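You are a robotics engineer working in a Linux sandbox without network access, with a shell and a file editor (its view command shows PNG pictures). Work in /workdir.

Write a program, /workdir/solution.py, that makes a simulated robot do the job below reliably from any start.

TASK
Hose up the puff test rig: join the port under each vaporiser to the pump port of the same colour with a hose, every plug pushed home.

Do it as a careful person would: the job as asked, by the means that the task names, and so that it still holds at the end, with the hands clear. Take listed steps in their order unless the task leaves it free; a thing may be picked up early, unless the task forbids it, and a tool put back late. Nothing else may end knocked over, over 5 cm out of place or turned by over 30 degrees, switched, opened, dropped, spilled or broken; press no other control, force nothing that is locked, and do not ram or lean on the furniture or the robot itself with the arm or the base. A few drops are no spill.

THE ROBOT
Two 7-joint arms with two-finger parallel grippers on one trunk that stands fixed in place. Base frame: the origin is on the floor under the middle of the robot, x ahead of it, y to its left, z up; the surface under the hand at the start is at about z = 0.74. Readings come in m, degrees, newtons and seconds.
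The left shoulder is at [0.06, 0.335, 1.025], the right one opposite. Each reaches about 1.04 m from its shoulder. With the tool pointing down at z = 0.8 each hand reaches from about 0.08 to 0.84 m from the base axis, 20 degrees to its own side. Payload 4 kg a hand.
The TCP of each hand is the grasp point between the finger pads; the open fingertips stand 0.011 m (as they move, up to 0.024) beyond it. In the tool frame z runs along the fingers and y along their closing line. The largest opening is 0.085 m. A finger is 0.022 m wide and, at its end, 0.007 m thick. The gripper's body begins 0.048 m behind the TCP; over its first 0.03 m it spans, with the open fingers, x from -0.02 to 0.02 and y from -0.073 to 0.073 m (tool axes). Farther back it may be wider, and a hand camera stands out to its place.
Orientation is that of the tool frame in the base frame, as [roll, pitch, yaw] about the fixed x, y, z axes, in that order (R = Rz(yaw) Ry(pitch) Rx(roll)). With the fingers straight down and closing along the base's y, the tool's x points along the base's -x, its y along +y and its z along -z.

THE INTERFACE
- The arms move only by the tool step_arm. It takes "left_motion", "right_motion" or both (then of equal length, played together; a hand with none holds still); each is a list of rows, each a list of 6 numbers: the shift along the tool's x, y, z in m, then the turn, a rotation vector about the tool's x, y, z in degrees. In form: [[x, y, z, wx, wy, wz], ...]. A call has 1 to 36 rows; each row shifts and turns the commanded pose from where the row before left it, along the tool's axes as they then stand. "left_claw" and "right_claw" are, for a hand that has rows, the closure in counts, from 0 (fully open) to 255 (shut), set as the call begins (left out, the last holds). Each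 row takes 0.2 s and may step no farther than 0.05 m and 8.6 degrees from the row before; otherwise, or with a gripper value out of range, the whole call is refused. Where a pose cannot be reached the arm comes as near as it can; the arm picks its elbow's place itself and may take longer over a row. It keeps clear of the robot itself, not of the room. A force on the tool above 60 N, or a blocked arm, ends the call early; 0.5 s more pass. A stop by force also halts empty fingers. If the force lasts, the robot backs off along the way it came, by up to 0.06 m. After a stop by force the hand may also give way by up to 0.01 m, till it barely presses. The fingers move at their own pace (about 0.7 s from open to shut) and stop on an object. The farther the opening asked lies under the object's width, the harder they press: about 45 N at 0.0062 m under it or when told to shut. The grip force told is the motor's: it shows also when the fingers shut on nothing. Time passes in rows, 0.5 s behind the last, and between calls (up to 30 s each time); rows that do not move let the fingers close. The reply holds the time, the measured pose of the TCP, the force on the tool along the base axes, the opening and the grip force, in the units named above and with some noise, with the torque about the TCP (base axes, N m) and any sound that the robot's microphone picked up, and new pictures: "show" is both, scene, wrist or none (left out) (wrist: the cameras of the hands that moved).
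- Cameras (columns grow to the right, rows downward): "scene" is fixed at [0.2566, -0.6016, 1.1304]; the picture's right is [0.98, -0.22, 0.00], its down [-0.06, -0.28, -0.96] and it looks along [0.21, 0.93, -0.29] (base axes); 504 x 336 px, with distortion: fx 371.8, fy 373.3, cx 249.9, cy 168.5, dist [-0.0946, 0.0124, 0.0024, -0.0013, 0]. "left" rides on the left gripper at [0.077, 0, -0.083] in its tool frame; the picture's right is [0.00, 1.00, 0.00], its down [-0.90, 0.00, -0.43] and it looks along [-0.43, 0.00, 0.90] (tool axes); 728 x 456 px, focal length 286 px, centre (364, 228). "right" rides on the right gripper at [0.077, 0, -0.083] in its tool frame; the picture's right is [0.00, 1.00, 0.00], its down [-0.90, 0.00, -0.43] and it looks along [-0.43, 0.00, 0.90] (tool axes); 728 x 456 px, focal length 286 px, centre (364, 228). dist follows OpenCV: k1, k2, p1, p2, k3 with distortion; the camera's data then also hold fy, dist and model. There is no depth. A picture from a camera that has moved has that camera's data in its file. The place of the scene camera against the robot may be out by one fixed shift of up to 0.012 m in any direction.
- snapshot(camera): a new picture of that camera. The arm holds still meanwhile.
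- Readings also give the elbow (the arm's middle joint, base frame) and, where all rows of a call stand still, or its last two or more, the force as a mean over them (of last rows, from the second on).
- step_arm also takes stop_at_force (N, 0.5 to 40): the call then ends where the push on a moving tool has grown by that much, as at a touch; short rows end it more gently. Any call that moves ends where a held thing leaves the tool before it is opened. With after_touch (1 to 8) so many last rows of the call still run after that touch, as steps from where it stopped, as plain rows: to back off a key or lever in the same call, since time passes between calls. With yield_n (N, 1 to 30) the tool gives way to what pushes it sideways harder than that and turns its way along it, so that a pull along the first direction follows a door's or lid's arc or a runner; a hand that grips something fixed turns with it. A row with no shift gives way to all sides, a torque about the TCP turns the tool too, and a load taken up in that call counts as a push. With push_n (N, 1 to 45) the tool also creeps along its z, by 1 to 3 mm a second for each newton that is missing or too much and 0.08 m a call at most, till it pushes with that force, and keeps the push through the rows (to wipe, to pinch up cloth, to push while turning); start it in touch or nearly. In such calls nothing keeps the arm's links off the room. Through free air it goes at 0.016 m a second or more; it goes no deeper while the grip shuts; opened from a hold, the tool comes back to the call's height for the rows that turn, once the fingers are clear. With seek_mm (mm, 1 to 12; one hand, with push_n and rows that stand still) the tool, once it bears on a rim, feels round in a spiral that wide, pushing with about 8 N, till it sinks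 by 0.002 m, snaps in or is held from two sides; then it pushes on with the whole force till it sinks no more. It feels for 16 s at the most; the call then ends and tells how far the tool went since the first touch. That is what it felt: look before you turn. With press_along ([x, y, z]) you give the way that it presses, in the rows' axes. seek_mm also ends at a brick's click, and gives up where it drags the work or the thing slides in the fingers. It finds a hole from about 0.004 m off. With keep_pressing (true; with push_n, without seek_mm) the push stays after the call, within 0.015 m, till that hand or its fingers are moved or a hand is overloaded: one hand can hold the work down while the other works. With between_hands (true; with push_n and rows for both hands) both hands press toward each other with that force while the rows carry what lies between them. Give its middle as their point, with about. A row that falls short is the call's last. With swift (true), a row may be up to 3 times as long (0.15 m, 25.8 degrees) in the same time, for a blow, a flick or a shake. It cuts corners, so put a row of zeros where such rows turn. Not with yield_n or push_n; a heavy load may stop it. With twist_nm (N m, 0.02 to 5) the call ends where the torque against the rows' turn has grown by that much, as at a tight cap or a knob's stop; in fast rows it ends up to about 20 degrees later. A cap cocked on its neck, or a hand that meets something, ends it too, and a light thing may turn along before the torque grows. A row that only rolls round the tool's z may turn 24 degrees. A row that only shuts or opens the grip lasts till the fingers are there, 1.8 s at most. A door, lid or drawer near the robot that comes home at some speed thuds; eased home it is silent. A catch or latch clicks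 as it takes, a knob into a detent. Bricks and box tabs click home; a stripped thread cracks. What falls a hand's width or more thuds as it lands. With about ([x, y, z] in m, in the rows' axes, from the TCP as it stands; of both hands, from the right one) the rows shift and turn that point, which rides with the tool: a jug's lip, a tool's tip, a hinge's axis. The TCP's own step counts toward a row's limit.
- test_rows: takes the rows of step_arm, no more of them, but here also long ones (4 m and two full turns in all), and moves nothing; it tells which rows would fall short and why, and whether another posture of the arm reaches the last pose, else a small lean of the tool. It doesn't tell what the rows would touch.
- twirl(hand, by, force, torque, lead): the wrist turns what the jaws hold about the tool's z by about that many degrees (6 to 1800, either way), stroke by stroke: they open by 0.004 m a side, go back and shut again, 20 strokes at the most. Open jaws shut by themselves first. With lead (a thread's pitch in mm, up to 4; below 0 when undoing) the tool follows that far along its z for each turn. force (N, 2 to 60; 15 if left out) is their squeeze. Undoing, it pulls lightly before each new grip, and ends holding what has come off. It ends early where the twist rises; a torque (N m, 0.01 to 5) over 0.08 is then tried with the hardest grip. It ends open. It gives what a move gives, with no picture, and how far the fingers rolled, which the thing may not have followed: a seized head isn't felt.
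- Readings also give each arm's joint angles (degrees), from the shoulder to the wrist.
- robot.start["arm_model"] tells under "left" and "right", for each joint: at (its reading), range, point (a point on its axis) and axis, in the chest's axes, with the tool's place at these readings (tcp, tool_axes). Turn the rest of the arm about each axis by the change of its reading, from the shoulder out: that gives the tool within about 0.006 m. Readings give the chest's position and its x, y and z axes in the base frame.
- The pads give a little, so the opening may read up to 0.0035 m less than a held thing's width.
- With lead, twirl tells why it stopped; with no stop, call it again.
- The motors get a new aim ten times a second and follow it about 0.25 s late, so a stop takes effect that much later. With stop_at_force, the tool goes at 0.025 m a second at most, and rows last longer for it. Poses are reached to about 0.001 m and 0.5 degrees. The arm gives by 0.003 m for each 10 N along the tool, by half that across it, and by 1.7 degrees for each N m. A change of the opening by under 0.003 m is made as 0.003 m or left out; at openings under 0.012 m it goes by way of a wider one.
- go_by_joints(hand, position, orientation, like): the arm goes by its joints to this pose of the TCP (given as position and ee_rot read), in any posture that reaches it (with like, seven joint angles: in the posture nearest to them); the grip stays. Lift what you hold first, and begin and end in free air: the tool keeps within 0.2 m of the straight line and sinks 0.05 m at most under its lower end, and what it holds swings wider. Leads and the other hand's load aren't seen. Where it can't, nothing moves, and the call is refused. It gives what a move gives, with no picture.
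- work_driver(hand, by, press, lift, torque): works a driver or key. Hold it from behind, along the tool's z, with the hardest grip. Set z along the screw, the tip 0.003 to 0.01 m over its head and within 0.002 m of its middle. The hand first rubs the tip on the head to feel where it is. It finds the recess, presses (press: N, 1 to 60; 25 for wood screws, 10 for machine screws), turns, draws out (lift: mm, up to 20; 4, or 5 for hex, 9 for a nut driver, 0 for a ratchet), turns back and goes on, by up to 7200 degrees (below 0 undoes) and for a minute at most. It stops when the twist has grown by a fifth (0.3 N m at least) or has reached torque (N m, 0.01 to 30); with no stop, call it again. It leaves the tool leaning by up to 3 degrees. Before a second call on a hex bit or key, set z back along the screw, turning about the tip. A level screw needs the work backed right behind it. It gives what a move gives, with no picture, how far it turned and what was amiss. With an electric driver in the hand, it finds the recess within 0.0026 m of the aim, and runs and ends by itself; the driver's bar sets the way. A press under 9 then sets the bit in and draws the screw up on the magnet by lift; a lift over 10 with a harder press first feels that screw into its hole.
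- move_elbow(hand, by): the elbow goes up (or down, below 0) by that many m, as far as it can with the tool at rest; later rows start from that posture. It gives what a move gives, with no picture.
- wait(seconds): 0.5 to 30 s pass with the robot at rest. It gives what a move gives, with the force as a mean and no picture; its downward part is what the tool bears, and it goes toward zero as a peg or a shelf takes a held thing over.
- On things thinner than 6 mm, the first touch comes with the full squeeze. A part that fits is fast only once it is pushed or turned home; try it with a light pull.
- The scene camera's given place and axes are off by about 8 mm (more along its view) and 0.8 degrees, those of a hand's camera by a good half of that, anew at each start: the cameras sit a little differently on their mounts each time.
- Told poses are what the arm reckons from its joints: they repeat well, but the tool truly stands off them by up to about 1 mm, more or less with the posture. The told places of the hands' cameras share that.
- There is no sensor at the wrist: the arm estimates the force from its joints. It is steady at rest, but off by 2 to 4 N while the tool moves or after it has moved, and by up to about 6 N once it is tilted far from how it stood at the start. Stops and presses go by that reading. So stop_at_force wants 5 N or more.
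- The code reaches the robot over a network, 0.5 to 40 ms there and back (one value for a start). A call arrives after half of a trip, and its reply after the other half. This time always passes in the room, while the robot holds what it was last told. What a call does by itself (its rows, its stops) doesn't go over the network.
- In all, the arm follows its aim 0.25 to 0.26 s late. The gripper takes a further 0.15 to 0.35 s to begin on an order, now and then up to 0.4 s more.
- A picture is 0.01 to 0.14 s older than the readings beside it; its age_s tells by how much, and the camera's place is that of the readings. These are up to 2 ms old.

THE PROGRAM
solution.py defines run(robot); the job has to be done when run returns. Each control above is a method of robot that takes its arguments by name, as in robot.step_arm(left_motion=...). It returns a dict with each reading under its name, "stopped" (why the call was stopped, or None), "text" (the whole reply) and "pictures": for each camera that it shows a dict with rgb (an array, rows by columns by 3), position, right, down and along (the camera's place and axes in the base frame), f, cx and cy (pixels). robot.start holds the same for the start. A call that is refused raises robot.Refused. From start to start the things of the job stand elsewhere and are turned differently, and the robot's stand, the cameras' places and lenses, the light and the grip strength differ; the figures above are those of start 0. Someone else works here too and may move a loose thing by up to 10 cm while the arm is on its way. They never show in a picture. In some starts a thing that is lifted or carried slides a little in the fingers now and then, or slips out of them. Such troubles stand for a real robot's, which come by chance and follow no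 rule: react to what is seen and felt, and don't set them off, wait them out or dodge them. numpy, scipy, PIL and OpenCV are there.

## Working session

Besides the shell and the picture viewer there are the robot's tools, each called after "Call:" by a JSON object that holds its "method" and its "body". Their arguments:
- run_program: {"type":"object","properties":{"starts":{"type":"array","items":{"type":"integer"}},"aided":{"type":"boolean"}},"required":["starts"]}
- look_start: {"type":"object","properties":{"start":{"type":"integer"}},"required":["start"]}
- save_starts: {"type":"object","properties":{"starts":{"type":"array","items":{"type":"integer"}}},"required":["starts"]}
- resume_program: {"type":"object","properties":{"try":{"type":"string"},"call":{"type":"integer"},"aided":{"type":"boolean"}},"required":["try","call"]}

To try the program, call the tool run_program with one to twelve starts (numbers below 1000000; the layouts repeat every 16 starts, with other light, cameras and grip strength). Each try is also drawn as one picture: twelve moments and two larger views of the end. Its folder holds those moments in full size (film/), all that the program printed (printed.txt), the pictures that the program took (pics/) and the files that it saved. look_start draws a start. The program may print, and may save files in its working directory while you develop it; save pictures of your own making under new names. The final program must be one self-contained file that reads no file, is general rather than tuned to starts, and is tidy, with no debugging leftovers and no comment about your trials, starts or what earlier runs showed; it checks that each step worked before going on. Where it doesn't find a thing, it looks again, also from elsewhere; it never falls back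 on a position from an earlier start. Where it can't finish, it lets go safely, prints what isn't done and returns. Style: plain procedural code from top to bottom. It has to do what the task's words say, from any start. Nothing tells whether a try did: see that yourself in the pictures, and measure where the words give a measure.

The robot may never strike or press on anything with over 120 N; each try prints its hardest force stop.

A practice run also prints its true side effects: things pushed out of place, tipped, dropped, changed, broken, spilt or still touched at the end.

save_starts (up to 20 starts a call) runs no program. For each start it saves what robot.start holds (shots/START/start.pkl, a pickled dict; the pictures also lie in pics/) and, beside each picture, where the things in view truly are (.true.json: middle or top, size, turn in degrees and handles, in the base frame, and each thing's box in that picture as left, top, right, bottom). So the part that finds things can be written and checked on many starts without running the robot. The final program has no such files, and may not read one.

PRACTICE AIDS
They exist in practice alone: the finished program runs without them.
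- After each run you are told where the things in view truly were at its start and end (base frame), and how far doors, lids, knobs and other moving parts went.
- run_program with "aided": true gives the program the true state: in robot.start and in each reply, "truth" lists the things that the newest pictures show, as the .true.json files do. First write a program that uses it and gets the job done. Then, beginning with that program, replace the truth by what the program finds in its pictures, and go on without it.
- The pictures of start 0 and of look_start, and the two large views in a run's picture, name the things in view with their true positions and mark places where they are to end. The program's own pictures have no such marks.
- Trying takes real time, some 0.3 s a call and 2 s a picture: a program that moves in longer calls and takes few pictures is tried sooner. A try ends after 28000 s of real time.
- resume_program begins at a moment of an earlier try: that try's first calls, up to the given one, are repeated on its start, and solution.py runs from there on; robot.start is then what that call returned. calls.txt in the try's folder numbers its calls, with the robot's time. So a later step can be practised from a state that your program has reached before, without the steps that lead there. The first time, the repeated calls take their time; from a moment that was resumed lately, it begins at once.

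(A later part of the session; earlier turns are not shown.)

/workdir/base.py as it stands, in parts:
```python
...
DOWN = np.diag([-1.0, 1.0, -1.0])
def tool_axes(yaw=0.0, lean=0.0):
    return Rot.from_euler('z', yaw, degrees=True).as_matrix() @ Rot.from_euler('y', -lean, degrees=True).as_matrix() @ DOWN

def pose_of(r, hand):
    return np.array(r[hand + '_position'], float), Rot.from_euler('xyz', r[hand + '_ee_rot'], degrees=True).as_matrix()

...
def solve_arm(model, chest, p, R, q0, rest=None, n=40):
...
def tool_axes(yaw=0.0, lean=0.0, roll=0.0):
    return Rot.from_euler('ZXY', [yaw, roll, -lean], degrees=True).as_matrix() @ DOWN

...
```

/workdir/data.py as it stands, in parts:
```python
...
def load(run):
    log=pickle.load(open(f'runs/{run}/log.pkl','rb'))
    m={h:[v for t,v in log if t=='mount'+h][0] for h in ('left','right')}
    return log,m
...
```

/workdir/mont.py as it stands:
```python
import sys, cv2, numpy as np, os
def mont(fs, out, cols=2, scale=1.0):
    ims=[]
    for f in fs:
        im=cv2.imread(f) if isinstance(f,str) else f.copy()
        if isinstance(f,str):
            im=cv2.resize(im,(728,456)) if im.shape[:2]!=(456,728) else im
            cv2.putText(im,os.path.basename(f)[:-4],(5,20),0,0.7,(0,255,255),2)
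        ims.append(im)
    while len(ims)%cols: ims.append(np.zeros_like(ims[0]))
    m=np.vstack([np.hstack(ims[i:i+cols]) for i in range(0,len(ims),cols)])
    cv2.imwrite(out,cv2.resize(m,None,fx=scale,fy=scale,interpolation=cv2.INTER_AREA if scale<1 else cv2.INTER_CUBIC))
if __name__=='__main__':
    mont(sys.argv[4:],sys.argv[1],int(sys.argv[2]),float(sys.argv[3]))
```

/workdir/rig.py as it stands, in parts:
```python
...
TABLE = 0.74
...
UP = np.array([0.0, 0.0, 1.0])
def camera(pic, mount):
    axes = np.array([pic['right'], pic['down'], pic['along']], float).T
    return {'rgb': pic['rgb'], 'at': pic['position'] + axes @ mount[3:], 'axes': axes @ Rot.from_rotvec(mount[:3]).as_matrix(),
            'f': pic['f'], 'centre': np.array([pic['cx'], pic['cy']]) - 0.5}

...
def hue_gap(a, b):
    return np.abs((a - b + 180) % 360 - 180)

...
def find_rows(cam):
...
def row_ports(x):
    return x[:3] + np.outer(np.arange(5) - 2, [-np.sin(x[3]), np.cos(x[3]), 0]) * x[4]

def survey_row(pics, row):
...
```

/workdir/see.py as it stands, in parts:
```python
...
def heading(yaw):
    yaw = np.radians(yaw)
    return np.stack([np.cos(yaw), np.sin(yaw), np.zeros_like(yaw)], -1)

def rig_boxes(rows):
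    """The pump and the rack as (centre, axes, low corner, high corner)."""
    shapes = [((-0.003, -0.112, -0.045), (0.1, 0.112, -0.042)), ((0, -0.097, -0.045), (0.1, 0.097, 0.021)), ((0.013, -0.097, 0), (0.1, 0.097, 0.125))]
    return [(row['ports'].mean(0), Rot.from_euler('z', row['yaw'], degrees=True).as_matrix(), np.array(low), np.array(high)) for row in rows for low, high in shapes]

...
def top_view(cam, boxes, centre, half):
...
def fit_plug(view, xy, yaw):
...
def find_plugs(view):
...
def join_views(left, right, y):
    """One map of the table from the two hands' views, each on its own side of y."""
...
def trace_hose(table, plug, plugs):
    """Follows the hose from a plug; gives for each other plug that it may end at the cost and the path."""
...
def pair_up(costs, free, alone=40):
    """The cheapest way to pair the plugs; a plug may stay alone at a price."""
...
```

```bash
cd /workdir && cat see.py && cat survey_run.py && cat data.py ml.py
```

```text
from rig import *
from scipy.ndimage import map_coordinates
from scipy.optimize import minimize
BODY, TIP, FERRULE = 0.024, 0.012, 0.009
FLATS, CORNERS = 0.013, 0.015
HOSE = 0.40
CELL = 0.001

def heading(yaw):
    yaw = np.radians(yaw)
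    return np.stack([np.cos(yaw), np.sin(yaw), np.zeros_like(yaw)], -1)

def rig_boxes(rows):
    """The pump and the rack as (centre, axes, low corner, high corner)."""
    shapes = [((-0.003, -0.112, -0.045), (0.1, 0.112, -0.042)), ((0, -0.097, -0.045), (0.1, 0.097, 0.021)), ((0.013, -0.097, 0), (0.1, 0.097, 0.125))]
    return [(row['ports'].mean(0), Rot.from_euler('z', row['yaw'], degrees=True).as_matrix(), np.array(low), np.array(high)) for row in rows for low, high in shapes]

def sample(image, pixels):
    pixels = np.asarray(pixels)
    return map_coordinates(image, [pixels[..., 1].ravel(), pixels[..., 0].ravel()], order=1, mode='nearest').reshape(pixels.shape[:-1])

def at(view, name, points):
    return sample(view[name], (np.asarray(points)[..., :2] - view['origin']) / CELL)

def shades(cam):
    """Brightness and yellowness of a picture: plugs are warm white with brass ends, hoses are cold white."""
    rgb = cv2.GaussianBlur(cam['rgb'].astype(np.float32), (0, 0), 0.7)
    grey = rgb.mean(2)
    return {'grey': grey, 'warm': (rgb[..., :2].mean(2) - rgb[..., 2]) / (grey + 20)}

def top_view(cam, boxes, centre, half):
    origin = np.asarray(centre[:2]) - half
    xs, ys = (origin[i] + np.arange(int(2 * half[i] / CELL)) * CELL for i in (0, 1))
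    level = TABLE + 0.004
    uv = project(cam, np.stack([*np.meshgrid(xs, ys), np.full((len(ys), len(xs)), level)], -1)).astype(np.float32)
    grey = cam['rgb'].astype(np.float32).mean(2)
    flat = cv2.remap(grey, uv[..., 0], uv[..., 1], cv2.INTER_LINEAR, borderMode=cv2.BORDER_REPLICATE)
    known = ((uv > 0) & (uv < grey.shape[::-1])).all(2).astype(np.uint8)
    for middle, axes, low, high in boxes:
        corners = middle + np.where(np.indices((2, 2, 2)).reshape(3, 8).T, high, low) @ axes.T
        rays = corners - cam['at']
        shadow = cam['at'] + rays * (level - cam['at'][2]) / np.minimum(rays[:, 2:], -0.02)
        shadow = np.vstack([shadow, corners])
        cv2.fillConvexPoly(known, cv2.convexHull(((shadow[:, :2] - origin) / CELL).astype(np.int32)), 0)
    usual = np.median(flat[known > 0]) if known.any() else 128.0
    small = cv2.resize(np.where(known & (flat > 0.5 * usual), flat, usual), None, fx=0.25, fy=0.25, interpolation=cv2.INTER_NEAREST)
    ground = cv2.GaussianBlur(cv2.medianBlur(small.astype(np.uint8), 15).astype(np.float32), (0, 0), 2)
    ground = cv2.resize(ground, flat.shape[::-1]) + 1
    light = np.where(known, np.maximum(cv2.GaussianBlur(flat, (0, 0), 0.8) / ground - 1, -0.1), 0).astype(np.float32)
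    return {'origin': origin, 'light': light, 'ground': ground, 'known': known.astype(np.float32), 'cam': cam, **shades(cam)}

def plug_cues(view, x, gap):
    """How well the outline and the two brass ends of a plug lying at x = (x, y, yaw) show in the picture."""
    cam, along, across = view['cam'], heading(x[2]), heading(x[2] + 90)
    centre = np.array([x[0], x[1], TABLE + FLATS / 2])
    section = [(-CORNERS / 2, 0), (-CORNERS / 4, FLATS / 2), (CORNERS / 4, FLATS / 2), (CORNERS / 2, 0)]
    corners = np.array([centre + s * BODY / 2 * along + t * across + z * UP for s in (-1, 1) for t, z in section])
    hull = cv2.convexHull(project(cam, corners).astype(np.float32))[:, 0].astype(float)
    sides = np.roll(hull, -1, 0) - hull
    lengths = np.linalg.norm(sides, axis=1) + 1e-9
    out = gap * (sides / lengths[:, None]) @ [[0, -1], [1, 0]]
    points = hull[:, None] + sides[:, None] * np.linspace(0.1, 0.9, 7)[:, None]
    step = sample(view['grey'], points - out[:, None]) - sample(view['grey'], points + out[:, None])
    outline = np.tanh(step / at(view, 'ground', centre) / 0.3).mean(1) @ lengths / lengths.sum()
    spots = centre + np.array([-20, -18, -16, -8, -4, 0, 4, 8, 16, 18, 20])[:, None] * 0.001 * along
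    spots[3:8] += UP * 0.004
    width = np.array([6, 6, 6, 10, 10, 10, 10, 10, 6, 6, 6])[:, None] * 0.001 * across
    warm = [sample(view['warm'], project(cam, spots + k * width)) for k in (-0.3, 0, 0.3, -1, 1)]
    warm = np.mean(warm[:3], 0) - np.mean(warm[3:], 0)
    return outline, np.tanh(np.r_[warm[:3], warm[8:]] / 0.1).mean(), np.tanh(warm[3:8] / 0.06).mean()

def fit_plug(view, xy, yaw):
    scale = view['cam']['f'] / np.linalg.norm(view['cam']['at'] - [*xy, TABLE])
    x, unit = np.array([*xy, yaw]), np.array([0.0015, 0.0015, 5])
    for gap in (max(2.0, 0.002 * scale), 1.3):
        best = minimize(lambda d: -np.dot(plug_cues(view, x + d * unit, gap), (0.5, 0.3, 0.2)), np.zeros(3), method='Nelder-Mead',
                        options={'initial_simplex': np.vstack([np.zeros(3), np.eye(3)]), 'xatol': 0.07, 'fatol': 0.01})
        x = x + best.x * unit
    centre = np.array([x[0], x[1], TABLE + FLATS / 2])
    tails = [max(at(view, 'light', centre + side * (0.021 * heading(x[2]) + np.outer(np.linspace(0.003, 0.02, 8), heading(x[2] + bend)))).clip(0, 0.3).mean()
                 for bend in (-16, -8, 0, 8, 16)) for side in (1, -1)]
    yaw = x[2] + (180 if tails[0] > tails[1] else 0)
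    return {'at': centre, 'yaw': (yaw + 180) % 360 - 180, 'score': -best.fun, 'tail': max(tails), 'nose': min(tails), 'cues': plug_cues(view, x, 1.3)}

def find_plugs(view):
    white = np.clip(view['light'] / 0.2, 0, 1)
    half = cv2.resize(white, None, fx=0.5, fy=0.5, interpolation=cv2.INTER_AREA)
    yy, xx = np.mgrid[-11:12, -11:12] * 2 * CELL
    yaws = np.arange(0, 180, 15.0)
    fits = []
    for c, s, _ in heading(yaws):
        along, across = np.abs(xx * c + yy * s), np.abs(yy * c - xx * s)
        body = (along < BODY / 2) & (across < FLATS / 2)
        around = (along < BODY / 2 + 0.008) & (across < 0.013) & ((across > 0.009) | ((along > BODY / 2 + 0.003) & (across > 0.004)))
        fits.append(cv2.filter2D(half, -1, (body / body.sum() - 0.7 * around / around.sum()).astype(np.float32)))
    best, turn = np.max(fits, 0), np.argmax(fits, 0)
    peaks = np.argwhere((best > 0.5) & (best == cv2.dilate(best, np.ones((7, 7)))))
    plugs = []
    for i, j in sorted(peaks, key=lambda p: -best[tuple(p)])[:25]:
        plug = fit_plug(view, view['origin'] + (2 * np.array([j, i]) + 0.5) * CELL, yaws[turn[i, j]])
        plug['blob'] = best[i, j]
        if plug['score'] > 0.5 and all(np.linalg.norm(plug['at'] - other['at']) > 0.011 for other in plugs):
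            plugs.append(plug)
    return plugs

def join_views(left, right, y):
    """One map of the table from the two hands' views, each on its own side of y."""
    ys = left['origin'][1] + np.arange(left['light'].shape[0])[:, None] * CELL
    share = np.clip(0.5 + (ys - y) / 0.02, 0.001, 0.999)
    a, b = share * left['known'], (1 - share) * right['known']
    light = ((a * left['light'] + b * right['light']) / (a + b + 1e-9)).astype(np.float32)
    ridge = cv2.GaussianBlur(light, (0, 0), 1.0) - 0.7 * cv2.GaussianBlur(light, (0, 0), 4.0)
    ridge = np.clip(ridge / (0.35 * np.percentile(light, 98.5) + 0.02), 0, 1.2)
    return {'origin': left['origin'], 'light': light, 'ridge': ridge, 'known': np.maximum(left['known'], right['known'])}

def trace_hose(table, plug, plugs):
    """Follows the hose from a plug; gives for each other plug that it may end at the cost and the path."""
    step, bends = 0.005, np.array([-15, -9, -4, 0, 4, 9, 15.0])
    rear = (BODY / 2 + FERRULE)
    spots = np.array([plug['at'] - rear * heading(plug['yaw'])])
    yaws, costs, paths = np.array([plug['yaw'] + 180]), np.zeros(1), spots[:, None]
    ends = {}
    for n in range(1, int(1.08 * HOSE / step)):
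        yaws = (yaws[:, None] + bends).ravel()
        parent = np.repeat(np.arange(len(spots)), len(bends))
        spots = spots[parent] + step * heading(yaws)
        seen = (at(table, 'ridge', spots) + at(table, 'ridge', spots - step / 2 * heading(yaws))) / 2
        costs = (costs[:, None] + (bends / 15) ** 2).ravel() + 2 * np.clip(1 - seen, 0, 1) ** 2
        order = np.argsort(costs)
        cells = np.column_stack([spots[order, :2] / 0.003, yaws[order] / 8]).round()
        keep = order[np.sort(np.unique(cells @ [1e6, 1e3, 1], return_index=True)[1])[:250]]
        spots, yaws, costs = spots[keep], yaws[keep], costs[keep]
        paths = np.concatenate([paths[parent[keep]], spots[:, None]], 1)
        for k, other in enumerate(plugs):
            if other is not plug and n * step > 0.9 * HOSE:
                miss = np.linalg.norm(spots - other['at'] + rear * heading(other['yaw']), axis=1)
                total = costs + (miss / 0.003) ** 2 + (hue_gap(yaws, other['yaw']) / 12) ** 2 + ((n * step - HOSE) / 0.006) ** 2
                if total.min() < ends.get(k, (np.inf,))[0]:
                    ends[k] = (total.min(), paths[total.argmin()])
    return ends

def pair_up(costs, free, alone=40):
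    """The cheapest way to pair the plugs; a plug may stay alone at a price."""
    if len(free) < 2:
        return alone * len(free), []
    first, rest = free[0], free[1:]
    total, pairs = pair_up(costs, rest)
    best = (total + alone, pairs)
    for other in rest:
        if costs[first, other] < 2 * alone:
            total, pairs = pair_up(costs, [k for k in rest if k != other])
            best = min(best, (total + costs[first, other], pairs + [(first, other)]))
    return best
def run(robot):
    x = X(robot)
    x.joints('right', [0.45, -0.16, 1.0], tool_axes(0, 15))
    x.joints('left', [0.45, 0.22, 1.0], tool_axes(15, 15))
    r = x.go('look', right=([0.48, -0.08, 0.92], tool_axes(0, 25)), left=([0.48, 0.2, 0.92], tool_axes(0, 25)), left_claw=180, right_claw=180, show='wrist')
    rows = {}
    for h in ('right', 'left'):
        found = find_rows(camera(r['pictures'][h], np.zeros(6)))
        dbg(h, [f['ports'].mean(0).round(3) for f in found])
        rows[h] = found
    al = sorted(rows['right'] + rows['left'], key=lambda f: f['ports'][0, 1])
    if len(al) >= 2:
        rows = {'right': al[0], 'left': al[-1]}
        pics = {'left': [], 'right': []}
        for back, z, yaw, lean, roll in [(0.06, 0.09, 0, 40, 0), (0.05, 0.06, 45, 20, 0), (0.05, 0.07, 20, 5, 20), (0.04, 0.08, 15, -10, 0), (0.05, 0.06, -20, 15, -15), (0.045, 0.04, 5, 20, 0)]:
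            tg = {}
            for h, sg in (('left', 1), ('right', -1)):
                tg[h] = (rows[h]['ports'].mean(0) + [-back, sg * 0.03, z], tool_axes(sg * yaw, lean, -sg * roll))
            r = x.go('cal', show='wrist', still=2, left_claw=0, right_claw=0, **tg)
            for h in pics: pics[h].append(r['pictures'][h])
        for h in pics:
            v, n, rms = survey_row(pics[h], rows[h])
            print(h, n, round(rms, 2), v[6:].round(4)); x.log.append(('mount' + h, v))
        c = (rows['left']['ports'].mean(0) + rows['right']['ports'].mean(0)) / 2
        x.go('over', right=([c[0] - 0.104, c[1] - 0.13, 0.97], tool_axes(0, -8)), left=([c[0] - 0.104, c[1] + 0.13, 0.97], tool_axes(0, -8)), show='wrist')
        x.go('side', right=([c[0] - 0.14, c[1] - 0.22, 0.86], tool_axes(-90, -10)), left=([c[0] - 0.14, c[1] + 0.22, 0.86], tool_axes(90, -10)), show='wrist', left_claw=180, right_claw=180)
    x.save()
from rig import *
import glob
def load(run):
    log=pickle.load(open(f'runs/{run}/log.pkl','rb'))
    m={h:[v for t,v in log if t=='mount'+h][0] for h in ('left','right')}
    return log,m
RUNS=['006_start%d'%s for s in (0,4,7,9,11,12,13,15)]
def rows_of(m):
    return [{'ports':row_ports(m[h][6:]),'yaw':np.degrees(m[h][9])} for h in m]
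def truth_plugs(r):
    T=r['truth']; T=T['things'] if isinstance(T,dict) else T
    out=[]
    for i,t in enumerate(T):
        if t['name']=='hose plug':
            c=np.array(t['centre']); best=None
            for h in T:
                if h['name']=='silicone hose':
                    for k in h['corners']:
                        d=np.linalg.norm(c-k)
                        if best is None or d<best[0]: best=(d,np.array(k),id(h))
            v=c-best[1]; v/=np.linalg.norm(v)
            out.append({'at':c-0.0015*v,'yaw':np.degrees(np.arctan2(v[1],v[0])),'hose':best[2]})
    return out
import sys,pickle,cv2
from mont import mont
run=sys.argv[1]; log=pickle.load(open(f'runs/{run}/log.pkl','rb'))
ims=[]
for a in sys.argv[4:]:
    i=int(a[:-1]); cam={'l':'left','r':'right','s':'scene'}[a[-1]]
    im=cv2.resize(log[i-1][1]['pictures'][cam]['rgb'][...,::-1].copy(),(728,456))
    cv2.putText(im,a+' '+log[i-1][0],(5,20),0,0.7,(0,255,255),2); ims.append(im)
mont(ims,'v/a.png',int(sys.argv[2]),float(sys.argv[3]))
```

```bash
cd /workdir && cat t9.py; cat mont.py; ls runs; ls runs/006_start0; cat shots/0/*.true.json | head -c 3000
```

```text
from data import *
from see import *
np.set_printoptions(precision=2,suppress=True,linewidth=200)
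ims=[]
for run in RUNS+['005_start1','005_start2']:
    if run.startswith('005'):
        log=pickle.load(open(f'runs/{run}/log.pkl','rb')); m={}
        for h in ('left','right'):
            hues=np.array([275,220,133,45,1.]) if h=='left' else np.array([220,133,275,1,45.])
            m[h]=survey_row([r['pictures'][h] for t,r in log if t=='cal'],{'ports':row_ports(np.array([0.639,0.192 if h=='left' else -0.052,0.785,0,0.036])),'hues':hues})[0]
    else: log,m=load(run)
    rows=rows_of(m); boxes=rig_boxes(rows); c=(m['left'][6:9]+m['right'][6:9])/2
    r=[r for t,r in log if t=='over'][0]; tp=truth_plugs(r); t0=time.time()
    V={h:top_view(camera(r['pictures'][h],m[h][:6]),boxes,c-[0.16,0,0],np.array([0.2,0.42])) for h in m}
    plugs=[p for h in m for p in find_plugs(V[h]) if (p['at'][1]>c[1])==(h=='left')]
    T=join_views(V['left'],V['right'],c[1])
    ends=[trace_hose(T,p,plugs) for p in plugs]
    C=np.full((len(plugs),)*2,999.)
    for i,e in enumerate(ends):
        for k,(v,path) in e.items(): C[i,k]=v
    C=np.minimum(C,C.T); tot,pairs=pair_up(C,list(range(len(plugs))))
    hid=[min(tp,key=lambda q:np.linalg.norm(q['at']-p['at']))['hose'] for p in plugs]
    alt=[]
    for i,j in pairs:
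        C2=C.copy(); C2[i,j]=C2[j,i]=999; alt.append(pair_up(C2,list(range(len(plugs))))[0]-tot)
    print(run,len(plugs),[hid[i]==hid[j] for i,j in pairs].count(True),np.array([C[i,j] for i,j in pairs]),np.array(alt),[len(ends[i][j][1])-1 for i,j in pairs],round(time.time()-t0,1))
    im=cv2.cvtColor((T['ridge']*200).astype(np.uint8),cv2.COLOR_GRAY2BGR)
    for n,(i,j) in enumerate(pairs):
        cv2.polylines(im,[((ends[i][j][1][:,:2]-T['origin'])/CELL).round().astype(np.int32)],False,[(0,0,255),(0,255,0),(255,100,0),(0,255,255),(255,0,255)][n],1)
    ims.append(im.transpose(1,0,2)[::-1,::-1][30:350,70:770])
cv2.imwrite('v/a.png',np.vstack([np.hstack([ims[i],ims[j]]) for i,j in ((2,4),(8,7))]))
import sys, cv2, numpy as np, os
def mont(fs, out, cols=2, scale=1.0):
    ims=[]
    for f in fs:
        im=cv2.imread(f) if isinstance(f,str) else f.copy()
        if isinstance(f,str):
            im=cv2.resize(im,(728,456)) if im.shape[:2]!=(456,728) else im
            cv2.putText(im,os.path.basename(f)[:-4],(5,20),0,0.7,(0,255,255),2)
        ims.append(im)
    while len(ims)%cols: ims.append(np.zeros_like(ims[0]))
    m=np.vstack([np.hstack(ims[i:i+cols]) for i in range(0,len(ims),cols)])
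    cv2.imwrite(out,cv2.resize(m,None,fx=scale,fy=scale,interpolation=cv2.INTER_AREA if scale<1 else cv2.INTER_CUBIC))
if __name__=='__main__':
    mont(sys.argv[4:],sys.argv[1],int(sys.argv[2]),float(sys.argv[3]))
002_start0
003_start0
004_start0
005_start1
005_start2
006_start0
006_start11
006_start12
006_start13
006_start14
006_start15
006_start3
006_start4
006_start7
006_start9
calls.txt
dbg.txt
film
film.png
log.pkl
pics
printed.txt
solution.pycat: 'shots/0/*.true.json': No such file or directory
```

Call:
{"method": "look_start", "body": {"start": 13}}

```text
time_s: 0.0
left_position: [0.4385, 0.1355, 1.0469]
left_ee_rot: [179.9, -0.1, 180.0]
left_wrist_force: [0.0, 0.0, 0.0]
left_ft_torque: [0.0, 0.0, 0.0]
left_grip_width: 0.0851
left_gripper_force: 0.0
left_joint angles: [8.3, 18.8, -26.2, 85.8, 8.4, 77.5, 145.0]
left_elbow: [0.1921, 0.3169, 1.4241]
right_position: [0.4107, -0.2075, 1.1406]
right_ee_rot: [179.9, 0.1, -180.0]
right_wrist_force: [0.0, 0.0, 0.0]
right_ft_torque: [0.0, 0.0, 0.0]
right_grip_width: 0.0851
right_gripper_force: 0.1
right_joint angles: [-21.4, 13.1, -52.5, 79.5, 10.4, 92.3, 150.0]
right_elbow: [0.142, -0.3702, 1.436]
chest position: [-0.0001, -0.0001, 1.025]
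chest axes: [[1.0, 0.0004, 0.0], [-0.0004, 1.0, 0.0], [0.0, 0.0, 1.0]]
pictures: runs/007_start13/pics/000_scene.png, runs/007_start13/pics/000_right.png, runs/007_start13/pics/000_left.png
```

View /workdir/runs/007_start13/pics/000_scene.png

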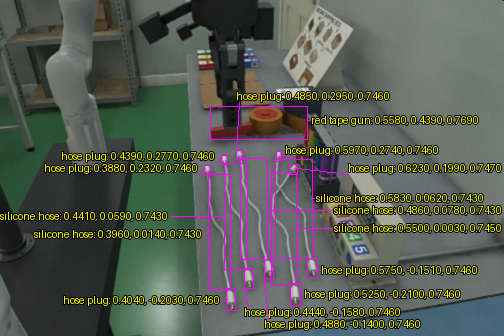

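```bash
cd /workdir && ls shots/0 shots/0/pics; python3 -c "
import json,glob
T=json.load(open(glob.glob('shots/13/pics/*scene*.true.json')[0]))
T=T['things'] if isinstance(T,dict) else T
seen=set()
for t in T:
    if t['name'] not in seen: print(t); seen.add(t['name'])
"; python3 ml.py 006_start13 2 1.0 10l 10r 2>&1 | tail -2; python3 -c "
import pickle
log=pickle.load(open('runs/006_start13/log.pkl','rb')); print([t for t,r in log])"
```

```text
shots/0:
pics
start.pkl

shots/0/pics:
000_left.json
000_left.png
000_left.true.json
000_right.json
000_right.png
000_right.true.json
000_scene.json
000_scene.png
000_scene.true.json
{'name': 'silicone hose', 'centre': [0.396, 0.014, 0.743], 'corners': [[0.389, 0.21, 0.746], [0.403, -0.181, 0.746], [0.403, -0.181, 0.746], [0.389, 0.21, 0.746]], 'top_z': 0.746, 'box': [208, 174, 230, 289]}
{'name': 'hose plug', 'centre': [0.388, 0.232, 0.746], 'size': [0.013, 0.015, 0.045], 'yaw': -71.0, 'tilt': 90, 'foot_top_z': [0.74, 0.753], 'box': [204, 165, 210, 175]}
{'name': 'red tape gun', 'centre': [0.558, 0.439, 0.769], 'size': [0.307, 0.125, 0.058], 'yaw': 10.0, 'tilt': 0, 'foot_top_z': [0.74, 0.798], 'handles': [[0.469, 0.406, 0.769]], 'box': [210, 106, 307, 139]}
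                  ~~~~~~~~~~~^^^^^^^^^^^^
IndexError: only integers, slices (`:`), ellipsis (`...`), numpy.newaxis (`None`) and integer or boolean arrays are valid indices
['joints', 'joints', 'look', 'cal', 'cal', 'cal', 'cal', 'cal', 'cal', 'mountleft', 'mountright', 'over', 'side']
```

```bash
cd /workdir && python3 ml.py 006_start13 2 1.0 12l 12r 13l 13r
```

```text
(no output)
```

View /workdir/v/a.png

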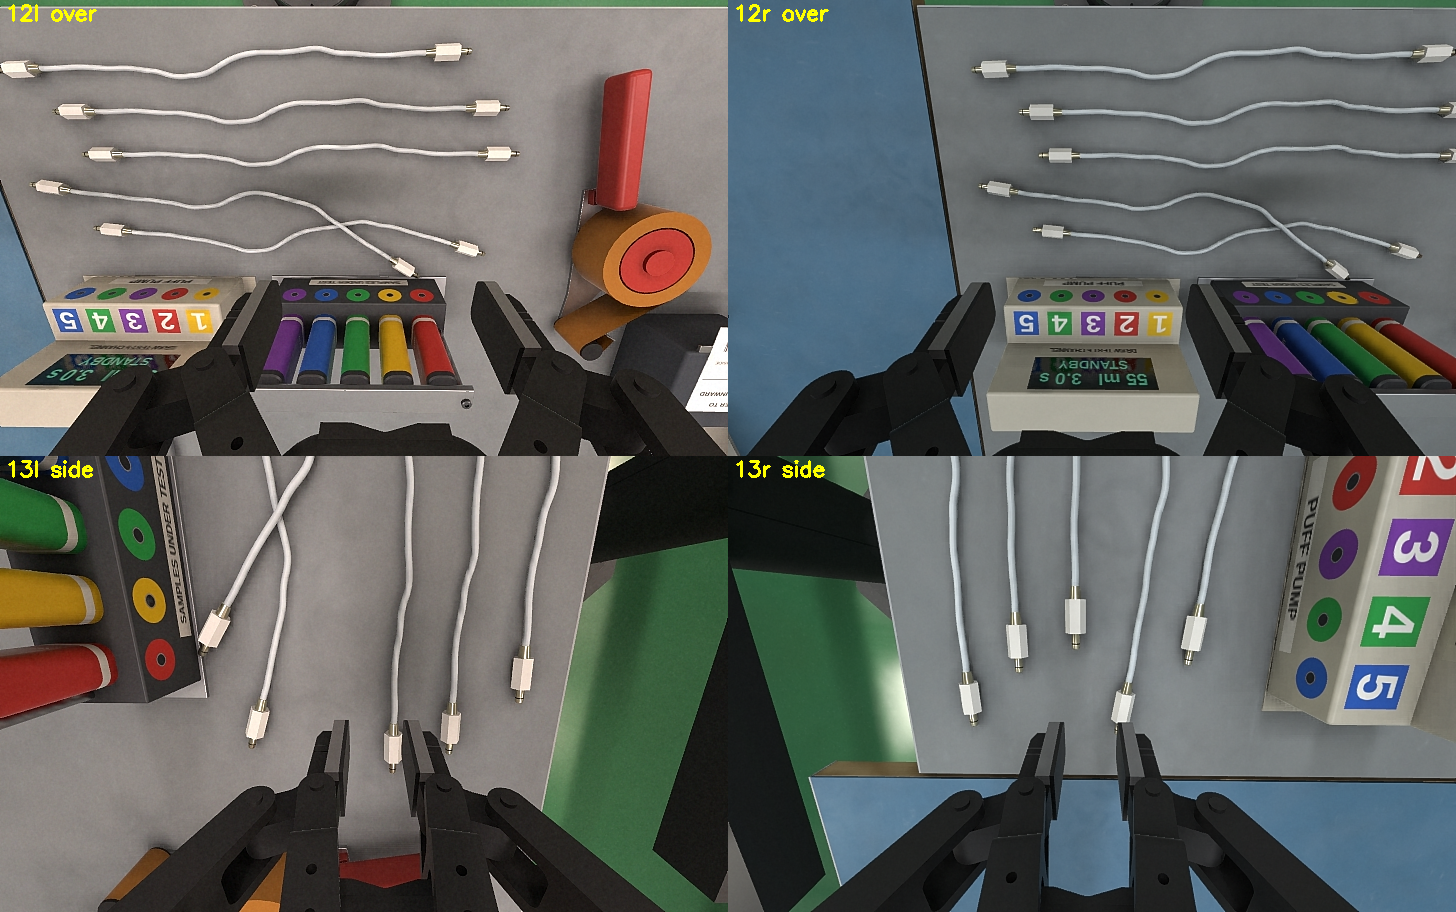

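```bash
cd /workdir && python3 -c "
import pickle,numpy as np
for run in ('006_start13','006_start0','006_start9'):
  log=pickle.load(open(f'runs/{run}/log.pkl','rb'))
  for t,r in log:
    if t in('over','side','look'): print(run,t,np.round(r['left_joint angles']),np.round(r['right_joint angles']),r['time_s'])
s=pickle.load(open('shots/0/start.pkl','rb'))
print(s['arm_model']['left']['range'], s['arm_model']['right']['range'])
print(log[-1][1]['text']); print(log[-1][1].keys())
"; cat runs/003_start0/dbg.txt | tail -12 | cut -c1-220
```

```text
006_start13 look [  5.  16. -23. 122.  42.  26. 118.] [ 27.  23. -18. 112.  43.  35. 104.] 6.3
006_start13 over [  0.  41. -37.  70.  19.  83. 146.] [  6.  44. -38.  65.  20.  85. 140.] 22.2
006_start13 side [ -8.  33. -17. 103.  -2.  44.  85.] [ -3.  34. -19. 102.   1.  44.  76.] 25.8
006_start0 look [  5.  16. -23. 122.  42.  26. 118.] [ 30.  22. -14. 112.  42.  34. 105.] 19.2
006_start0 over [-28.  34. -51.  89.  24.  78. 153.] [ 31.  44. -18.  58.   6.  85. 135.] 35.2
006_start0 side [-37.  30. -28. 110.   6.  44.  97.] [ 31.  31.   1. 103. -14.  41.  70.] 38.8
006_start9 look [  5.  16. -23. 122.  42.  26. 118.] [ 28.  23. -17. 112.  42.  35. 105.] 6.1
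006_start9 over [ -6.  40. -39.  72.  20.  83. 148.] [ 17.  43. -23.  60.  11.  86. 144.] 21.8
006_start9 side [-14.  33. -20. 103.   1.  45.  87.] [ 12.  33.  -5. 100. -10.  45.  81.] 25.3
[[-175.0, 175.0], [-126.0, 126.0], [-175.0, 175.0], [2.0, 145.0], [-175.0, 175.0], [-117.0, 117.0], [-175.0, 175.0]] [[-175.0, 175.0], [-126.0, 126.0], [-175.0, 175.0], [2.0, 145.0], [-175.0, 175.0], [-117.0, 117.0], [-175.0, 175.0]]
time_s: 25.3
left_position: [0.5002, 0.2853, 0.8604]
left_ee_rot: [-180.0, -9.8, -89.8]
left_wrist_force: [1.6, -2.5, 1.4]
left_mean force: [1.81, -2.62, 1.45]
left_ft_torque: [0.32, 0.15, -0.04]
left_grip_width: 0.0257
left_gripper_force: 0.0
left_joint angles: [-14.5, 32.7, -19.5, 103.1, 0.7, 45.3, 87.3]
left_elbow: [0.277, 0.392, 1.3799]
right_position: [0.5003, -0.1553, 0.8598]
right_ee_rot: [180.0, -10.0, 90.2]
right_wrist_force: [-1.1, -0.1, -2.7]
right_mean force: [-0.71, -0.4, -2.5]
right_ft_torque: [-0.04, -0.25, -0.05]
right_grip_width: 0.0257
right_gripper_force: 0.1
right_joint angles: [12.0, 32.9, -4.7, 100.2, -10.0, 44.7, 81.3]
right_elbow: [0.2841, -0.288, 1.3791]
left joints allow a turn about the tool's z of: [150.0, -320.0]
right joints allow a turn about the tool's z of: [300.0, -160.0]
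chest position: [-0.0, -0.0001, 1.0248]
chest axes: [[1.0, 0.0, 0.0], [0.0, 1.0, 0.0], [0.0, 0.0, 1.0]]
dict_keys(['stopped', 'text', 'time_s', 'left_position', 'left_ee_rot', 'left_wrist_force', 'left_mean force', 'left_ft_torque', 'left_grip_width', 'left_gripper_force', 'left_joint angles', 'left_elbow', 'right_position', 'right_ee_rot', 'right_wrist_force', 'right_mean force', 'right_ft_torque', 'right_grip_width', 'right_gripper_force', 'right_joint angles', 'right_elbow', "left joints allow a turn about the tool's z of", "right joints allow a turn about the tool's z of", 'chest position', 'chest axes', 'truth', 'pictures'])cat: runs/003_start0/dbg.txt: No such file or directory
```

```bash
cd /workdir && cat > dev.py <<'EOF'
import pickle, time
LOG = []
def dbg(*a):
    with open('dbg.txt', 'a') as f: print(*a, file=f)
class Spy:
    def __init__(s, robot):
        s.robot = robot; s.start = robot.start; s.Refused = robot.Refused
    def __getattr__(s, name):
        def call(**kw):
            import sys
            f = sys._getframe(1); tag = []
            while f and len(tag) < 5 and f.f_code.co_name != 'run':
                if f.f_code.co_name not in ('go', 'nudge', 'play', 'grip', '<dictcomp>', '<listcomp>'): tag.append(f.f_code.co_name)
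                f = f.f_back
            tag = tag[0] if tag else 'run'
            try: r = getattr(s.robot, name)(**kw)
            except Exception as e:
                dbg('REFUSED', tag, name, e); raise
            LOG.append((tag, r))
            hands = [h for h in ('left', 'right') if h + '_motion' in kw or kw.get('hand') == h] or ['left', 'right']
            for h in hands:
                if h + '_position' in r:
                    dbg(len(LOG), tag, h[0], *r[h + '_position'], '|', *r[h + '_ee_rot'], 'F', *r.get(h + '_mean force', r[h + '_wrist_force']), 'w', r[h + '_grip_width'], 't', r['time_s'], 'PIC' if r.get('pictures') else '', r['stopped'] or '')
            extra = [l for l in r['text'].split('\n') if not l.startswith(('left_', 'right_', 'chest', 'time_s', 'left joints', 'right joints', 'pictures', 'stopped'))]
            if extra: dbg('    ', extra)
            return r
        return call
def dev_run(main, robot):
    try: main(Spy(robot))
    finally: pickle.dump(LOG, open('log.pkl', 'wb'))
EOF
cat > arm.py <<'EOF'
from see import *
SIDE = {'left': 1, 'right': -1}
LEAN = 20.0
FINGER = 0.0235
AHEAD = np.array([1.0, 0.0, 0.0])

def angles_of(hand, axes):
    """Yaw, lean and roll of a tool; the yaw counts on past a half turn the way that this hand's wrist can go."""
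    yaw, roll, pitch = Rot.from_matrix(axes @ DOWN).as_euler('ZXY', degrees=True)
    return np.array([reachable_yaw(hand, yaw), -pitch, roll])

def reachable_yaw(hand, yaw):
    return SIDE[hand] * ((SIDE[hand] * yaw + 45) % 360 - 45)

def play(cell, rows, still=2, show='none', **options):
    """Plays each hand's rows, in as many calls as it takes."""
    rows = {hand: [[float(v) for v in row] for row in motion] + [[0.0] * 6] * still for hand, motion in rows.items()}
    count = len(next(iter(rows.values())))
    for first in range(0, count, 36):
        motions = {hand + '_motion': motion[first:first + 36] for hand, motion in rows.items()}
        cell['now'] = cell['robot'].step_arm(show=show if first + 36 >= count else 'none', **motions, **options)
        if cell['now']['stopped']:
            break
    return cell['now']

def go(cell, goals, step=0.04, **options):
    """Moves the hands straight to their goals, each a position and angles (yaw, lean, roll)."""
    ways, count = {}, 1
    for hand, (position, angles) in goals.items():
        start, axes = pose_of(cell['now'], hand)
        ways[hand] = np.r_[start, angles_of(hand, axes)], np.r_[position, reachable_yaw(hand, angles[0]), angles[1:]]
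        change = ways[hand][1] - ways[hand][0]
        count = max(count, np.linalg.norm(change[:3]) / step, np.linalg.norm(change[3:]) / 6.5)
    rows = {}
    for hand, way in ways.items():
        poses = [(pose[:3], tool_axes(*pose[3:])) for pose in np.linspace(*way, int(np.ceil(count)) + 1)]
        rows[hand] = [np.r_[a.T @ (q - p), Rot.from_matrix(a.T @ b).as_rotvec(degrees=True)] for (p, a), (q, b) in zip(poses, poses[1:])]
    return play(cell, rows, **options)

def nudge(cell, shifts, step=0.04, **options):
    """Shifts the hands along the base axes without turning them."""
    count = max(1, int(np.ceil(max(np.linalg.norm(shift) for shift in shifts.values()) / step)))
    return play(cell, {hand: [np.r_[pose_of(cell['now'], hand)[1].T @ shift / count, 0, 0, 0]] * count for hand, shift in shifts.items()}, **options)

def claws(hands, opening):
    return {hand + '_claw': int(np.clip(round(np.interp(opening, [0, 0.0257, 0.085], [255, 180, 0])), 0, 255)) for hand in hands}

def grip(cell, hands, opening, **options):
    return play(cell, {hand: [] for hand in hands}, still=5, **claws(hands, opening), **options)

def ready_posture(cell):
    """Brings each arm into the posture from which its wrist can turn from facing the rig to facing outward and beyond."""
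    robot, usual = cell['robot'], np.array([0, 40, -30, 100, 30, 40, 120.0])
    waiting = ['right', 'left']
    for hand in waiting * 2:
        position, axes = np.array([0.45, 0.03 + SIDE[hand] * 0.19, 1.0]), tool_axes(SIDE[hand] * 15, 15)
        like = solve_arm(robot.start['arm_model'][hand], np.array(robot.start['chest position']), position, axes, usual, usual)[0]
        try:
            if hand in waiting:
                cell['now'] = robot.go_by_joints(hand=hand, position=position.tolist(), orientation=Rot.from_matrix(axes).as_euler('xyz', degrees=True).tolist(), like=like.tolist())
                waiting.remove(hand)
        except robot.Refused:
            continue
    return not waiting

def find_rig(cell):
    """Looks from several places till both rows of ports have been seen; each hand gets the row on its side."""
    rows = []
    for x, y, lean in [(0.46, 0.06, 35), (0.44, -0.04, 42), (0.44, 0.16, 42), (0.36, 0.06, 30), (0.5, 0.06, 45)]:
        now = go(cell, {hand: ([x, y + side * 0.14, 0.94], (0, lean, 0)) for hand, side in SIDE.items()}, show='wrist', **claws(SIDE, 0.085))
        for hand in SIDE:
            for row in find_rows(camera(now['pictures'][hand], np.zeros(6))):
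                if all(np.linalg.norm(row['ports'][2] - other['ports'][2]) > 0.1 for other in rows):
                    rows.append(row)
        if len(rows) == 2:
            return dict(zip(SIDE, sorted(rows, key=lambda row: -row['ports'][2, 1])))
    return None

def survey_rig(cell, rows):
    """Views each row from six sides, and from that fixes the ports' places and how the camera sits on its mount."""
    pics = {hand: [] for hand in SIDE}
    for back, up, yaw, lean, roll in [(0.06, 0.09, 0, 40, 0), (0.05, 0.06, 45, 20, 0), (0.05, 0.07, 20, 5, 20), (0.04, 0.08, 15, -10, 0), (0.05, 0.06, -20, 15, -15), (0.045, 0.04, 5, 20, 0)]:
        now = go(cell, {hand: (rows[hand]['ports'][2] + [-back, side * 0.03, up], (side * yaw, lean, -side * roll)) for hand, side in SIDE.items()}, show='wrist')
        for hand in SIDE:
            pics[hand].append(now['pictures'][hand])
    cell['mount'], cell['rows'] = {}, {}
    for hand in SIDE:
        x, count, miss = survey_row(pics[hand], rows[hand])
        dbg('survey', hand, count, round(miss, 2), x[6:].round(4))
        if count < 12 or miss > 1.0:
            return False
        cell['mount'][hand] = x[:6]
        cell['rows'][hand] = {'ports': row_ports(x[6:]), 'yaw': np.degrees(x[9]), 'hues': rows[hand]['hues']}
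    cell['boxes'] = rig_boxes(cell['rows'].values())
    cell['middle'] = np.mean([row['ports'][2] for row in cell['rows'].values()], 0)
    LOG.append(('cell', {k: cell[k] for k in ('mount', 'rows', 'boxes', 'middle')}))
    return True

def look_over(cell):
    """Looks down on the table with both cameras; gives the loose plugs and which of them share a hose."""
    middle = cell['middle']
    now = go(cell, {hand: ([middle[0] - 0.104, middle[1] + side * 0.13, 0.97], (0, -8, 0)) for hand, side in SIDE.items()}, show='wrist', **claws(SIDE, 0.02))
    views = {hand: top_view(camera(now['pictures'][hand], cell['mount'][hand]), cell['boxes'], middle - 0.16 * AHEAD, np.array([0.2, 0.42])) for hand in SIDE}
    plugs = [plug for hand, side in SIDE.items() for plug in find_plugs(views[hand]) if side * (plug['at'][1] - middle[1]) > 0]
    table = join_views(views['left'], views['right'], middle[1])
    costs = np.full((len(plugs), len(plugs)), np.inf)
    for i, plug in enumerate(plugs):
        for k, (cost, path) in trace_hose(table, plug, plugs).items():
            costs[i, k] = cost
    costs = np.minimum(costs, costs.T)
    pairs = pair_up(costs, list(range(len(plugs))))[1]
    dbg('plugs', [(*p['at'][:2].round(3).tolist(), round(p['yaw']), round(p['score'], 2)) for p in plugs], 'pairs', [(i, k, round(costs[i, k])) for i, k in pairs])
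    return table, plugs, [dict(zip(SIDE, sorted((plugs[i], plugs[k]), key=lambda plug: -plug['at'][1]))) for i, k in pairs]

def grasp_pose(plug, height):
    """The pose in which the fingers stand astride a plug with their ends that far over the table."""
    ends = np.array([*plug['at'][:2], TABLE + height + 0.011 * np.sin(np.radians(LEAN))])
    return ends - FINGER * tool_axes(plug['yaw'], LEAN)[:, 2], (plug['yaw'], LEAN, 0)
EOF
cat > exp1.py <<'EOF'
from arm import *
def run(robot): dev_run(main, robot)
def main(robot):
    cell = {'robot': robot, 'now': robot.start}
    ready_posture(cell); rows = find_rig(cell); survey_rig(cell, rows)
    hues = cell['rows']['left']['hues']
    jobs = [{'left': i, 'right': int(hue_gap(cell['rows']['right']['hues'], h).argmin())} for i, h in enumerate(hues)]
    jobs.sort(key=lambda j: j['left'] - j['right'])
    face = cell['middle'][0]
    for job in jobs:
        table, plugs, hoses = look_over(cell)
        hoses = [h for h in hoses if max(p['at'][0] for p in h.values()) < face - 0.056]
        if not hoses: break
        hose = max(hoses, key=lambda h: h['left']['at'][0] + h['right']['at'][0])
        go(cell, {h: grasp_pose(p, 0.16) for h, p in hose.items()}, still=0, **claws(SIDE, 0.025))
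        now = go(cell, {h: grasp_pose(p, 0.05) for h, p in hose.items()}, show='wrist')
        for h in SIDE:
            view = top_view(camera(now['pictures'][h], cell['mount'][h]), cell['boxes'], hose[h]['at'], np.array([0.06, 0.06]))
            p = fit_plug(view, hose[h]['at'][:2], hose[h]['yaw'])
            dbg('refit', h, (p['at'] - hose[h]['at']).round(4), round(p['yaw'] - hose[h]['yaw'], 1), round(p['score'], 2))
            if p['score'] > 0.5 and hue_gap(p['yaw'], hose[h]['yaw']) < 20: hose[h] = p
        go(cell, {h: grasp_pose(p, 0.018) for h, p in hose.items()})
        for h in SIDE:
            go(cell, {h: grasp_pose(hose[h], -0.006)}, stop_at_force=6, step=0.004, still=0)
        touch = {h: pose_of(cell['now'], h)[0] for h in SIDE}
        nudge(cell, {h: UP * 0.0007 for h in SIDE})
        now = grip(cell, SIDE, 0, show='wrist')
        held = {}
        for h in SIDE:
            p, R = pose_of(now, h)
            held[h] = R.T @ (np.array([*hose[h]['at'][:2], touch[h][2] - 0.0195]) - p) * [1, 0, 1]
            dbg('held', h, held[h].round(4))
        nudge(cell, {h: UP * 0.03 for h in SIDE})
        c = (pose_of(cell['now'], 'left')[0] + pose_of(cell['now'], 'right')[0]) / 2
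        def at_span(x, span): return {h: ([x, c[1] + s * span / 2, 0.80], (90 * s, LEAN, 0)) for h, s in SIDE.items()}
        x = min(c[0], face - 0.2) if job is not jobs[0] else min(c[0], face - 0.09)
        go(cell, at_span(x, 0.415), step=0.02, show='both')
        go(cell, at_span(x, 0.455), stop_at_force=6, step=0.004, still=0)
        cell['now'] = robot.wait(seconds=0.5)
        go(cell, {h: ([x, c[1] + s * 0.19, 0.86], (90 * s, LEAN, 0)) for h, s in SIDE.items()}, still=0)
        ports = {h: cell['rows'][h]['ports'][job[h]] for h in SIDE}
        def before(h, gap, up=0):
            yaw = cell['rows'][h]['yaw']
            return ports[h] - (gap + 0.024) * heading(yaw) + up * UP - tool_axes(yaw, LEAN) @ held[h], (yaw, LEAN, 0)
        go(cell, {h: before(h, 0.05, 0.06) for h in SIDE}, step=0.025, show='both')
        go(cell, {h: before(h, 0.012, 0.03) for h in SIDE}, step=0.02, still=0)
        go(cell, {h: before(h, 0.005) for h in SIDE}, step=0.01, show='wrist')
        for h in SIDE:
            go(cell, {h: before(h, 0.003)})
            now = go(cell, {h: before(h, -0.02)}, stop_at_force=8, step=0.003, still=0)
            along = pose_of(now, h)[1].T @ heading(cell['rows'][h]['yaw'])
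            for force in (20, 30, 38, 45):
                now = play(cell, {h: []}, still=5, push_n=force, press_along=along.tolist())
                dbg('depth', round((pose_of(now, h)[0] - before(h, 0)[0])[0], 4))
                if 'snap' in now['text']: break
        grip(cell, SIDE, 0.022)
        nudge(cell, {h: np.array([-0.008, 0, 0.045]) for h in SIDE}, step=0.02, show='both')
    look_over(cell)
EOF
cat > build.sh <<'EOF'
#!/bin/bash
# usage: build.sh last.py
(cat dev.py; sed '/^def dbg/,$d' base.py; for f in rig.py see.py arm.py "$@"; do grep -v -E "^from (base|rig|see|arm|plan|job) import" $f; done) > solution.py
python3 -m py_compile solution.py
EOF
chmod +x build.sh; ./build.sh exp1.py; python3 - <<'EOF'
import json,glob,numpy as np
for s in range(16):
    P={}
    for f in glob.glob(f'/workdir/shots/{s}/pics/*.true.json'):
        T=json.load(open(f)); T=T['things'] if isinstance(T,dict) else T
        for t in T:
            if t['name']=='silicone hose': P[tuple(t['centre'])]=t
            if 'tape' in t['name']: g=t['centre']
    face=g[0]+0.081; c=g[1]-0.297-0.122
    H=sorted(P.values(),key=lambda t:-t['centre'][0])
    print(s,round(face,3),round(c,3),' | '.join('%3d,%4d %3d,%4d'%tuple(np.round(1000*np.array([face-a[0],a[1]-c,face-b[0],b[1]-c]))) for t in H for a,b in [(max(t['corners'],key=lambda k:k[1]),min(t['corners'],key=lambda k:k[1]))]))
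EOF
```

```text
0 0.589 0.17  56, 159  26,-232 |  81, 264 131,-124 | 125, 168 179,-219 | 167, 259 216,-128 | 230, 185 243,-207
1 0.589 0.17   3,  75  -5,-316 | -34, 149  26,-240 |  98,  94  80,-298 | 141, 130 141,-262 | 191,  57 205,-335
2 0.639 0.07 123, 147  15,-215 |  78, 251  73,-139 | 185, 245 165,-147 | 197, 177 191,-215 | 255, 166 259,-226
3 0.639 -0.03  43, 235  38,-157 |  99, 172  81,-220 | 141, 172 174,-210 | 195, 230 241,-156 | 263, 197 257,-195
4 0.639 -0.03  51, 268  37,-123 |  82, 371 122, -19 | 164, 250 193,-142 | 208, 315 145, -64 | 255, 313 255, -79
5 0.639 0.12  42, 195  83,-195 |  92, 254 132,-136 | 169, 188 158,-204 | 209, 164 201,-228 | 267, 181 253,-211
6 0.639 0.07  54, 243  50,-149 | 101, 161  92,-230 | 135, 207 125,-185 | 180, 244 196,-148 | 260, 190 237,-201
7 0.639 0.07  95, 252  39,-136 |  96, 182  64,-208 | 152, 166 159,-226 | 188, 262 185,-130 | 256, 222 234,-169
8 0.639 0.07  40, 278  31,-114 |  73, 259  64,-132 | 109, 228 109,-164 | 152, 207 144,-185 | 206, 218 183,-174
9 0.639 0.07  48, 229  62,-162 | 121, 214 121,-178 | 136, 163 191,-223 | 159, 248 217,-138 | 232, 202 252,-190
10 0.639 0.07  43, 141  40,-251 |  94, 155 117,-237 | 162,  73 156,-319 | 214, 169 208,-223 | 263,  80 258,-312
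11 0.639 0.07  47, 178  95,-210 | 106, 239  58,-141 | 167, 190 170,-202 | 198, 213 204,-179 | 241, 219 240,-173
12 0.589 -0.03  77, 160  46,-230 |  68, 270 154,-113 | 144, 151 118,-220 | 176, 261 211,-130 | 237, 158 236,-234
13 0.639 0.02  48, 234  61,-150 |  28, 161 111,-209 | 154, 254 152,-138 | 200, 235 196,-157 | 250, 190 236,-201
14 0.639 -0.03  62, 264  44,-127 |  42, 150 157,-225 | 117, 174 100,-211 | 204, 251 205,-141 | 247, 192 241,-200
15 0.639 -0.03   5, 312  60, -76 | 164, 286 139,-105 | 201, 220 175,-171 | 218, 291 196,-101 | 233, 223 245,-168
```

```bash
cd /workdir && ls && head -c 400 solution.py && wc solution.py
```

```text
__pycache__
arm.py
base.py
build.sh
data.py
dev.py
exp1.py
ml.py
mont.py
pics
rig.py
runs
see.py
shots
solution.py
start0
survey_run.py
t1.py
t2.py
t3.py
t4.py
t5.py
t6.py
t7.py
t8.py
t9.py
v
import pickle, time
LOG = []
def dbg(*a):
    with open('dbg.txt', 'a') as f: print(*a, file=f)
class Spy:
    def __init__(s, robot):
        s.robot = robot; s.start = robot.start; s.Refused = robot.Refused
    def __getattr__(s, name):
        def call(**kw):
            import sys
            f = sys._getframe(1); tag = []
            while f and len(tag) < 5 and f.f_code.co_name != 'run':
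     495  3629 28279 solution.py
```

Call:
{"method": "run_program", "body": {"starts": [9], "aided": true}}

```text
start 9: the program ran to its end; ended at 235 s after 131 calls; force stops 0; side effects: none; picture: runs/008_start9/film.png
truly, at the start (base frame, m): silicone hose middle [0.397, 0.076, 0.743]; hose plug middle [0.408, 0.293, 0.746], turned -77.0 degrees; hose plug middle [0.386, -0.141, 0.746], turned 108.0 degrees; silicone hose middle [0.451, 0.125, 0.743]; hose plug middle [0.483, 0.339, 0.746], turned 24.0 degrees; hose plug middle [0.42, -0.089, 0.746], turned -173.0 degrees; silicone hose middle [0.463, 0.041, 0.747]; hose plug middle [0.508, 0.254, 0.748], turned -9.0 degrees; hose plug middle [0.449, -0.175, 0.746], turned 2.0 degrees; silicone hose middle [0.518, 0.088, 0.743]; hose plug middle [0.518, 0.306, 0.746], turned -40.0 degrees; hose plug middle [0.518, -0.129, 0.746], turned 100.0 degrees; silicone hose middle [0.584, 0.104, 0.743]; hose plug middle [0.592, 0.321, 0.746], turned -75.0 degrees; hose plug middle [0.577, -0.114, 0.746], turned 112.0 degrees
truly, at the end (base frame, m): silicone hose middle [0.47, 0.071, 0.759]; hose plug middle [0.623, 0.192, 0.784], turned 98.0 degrees; hose plug middle [0.388, -0.125, 0.747], turned 169.0 degrees; silicone hose middle [0.532, 0.018, 0.771]; hose plug middle [0.624, 0.156, 0.784], turned 122.0 degrees; hose plug middle [0.624, -0.123, 0.784], turned 93.0 degrees; silicone hose middle [0.52, 0.122, 0.769]; hose plug middle [0.623, 0.228, 0.784], turned -88.0 degrees; hose plug middle [0.626, 0.021, 0.784], turned 88.0 degrees; silicone hose middle [0.516, 0.042, 0.761]; hose plug middle [0.624, 0.12, 0.784], turned 99.0 degrees; hose plug middle [0.624, -0.051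, 0.784], turned -145.0 degrees; silicone hose middle [0.584, 0.104, 0.743]; hose plug middle [0.592, 0.321, 0.746], turned -75.0 degrees; hose plug middle [0.577, -0.114, 0.746], turned 112.0 degrees; red tape gun middle [0.558, 0.489, 0.769], turned 10.0 degrees
```

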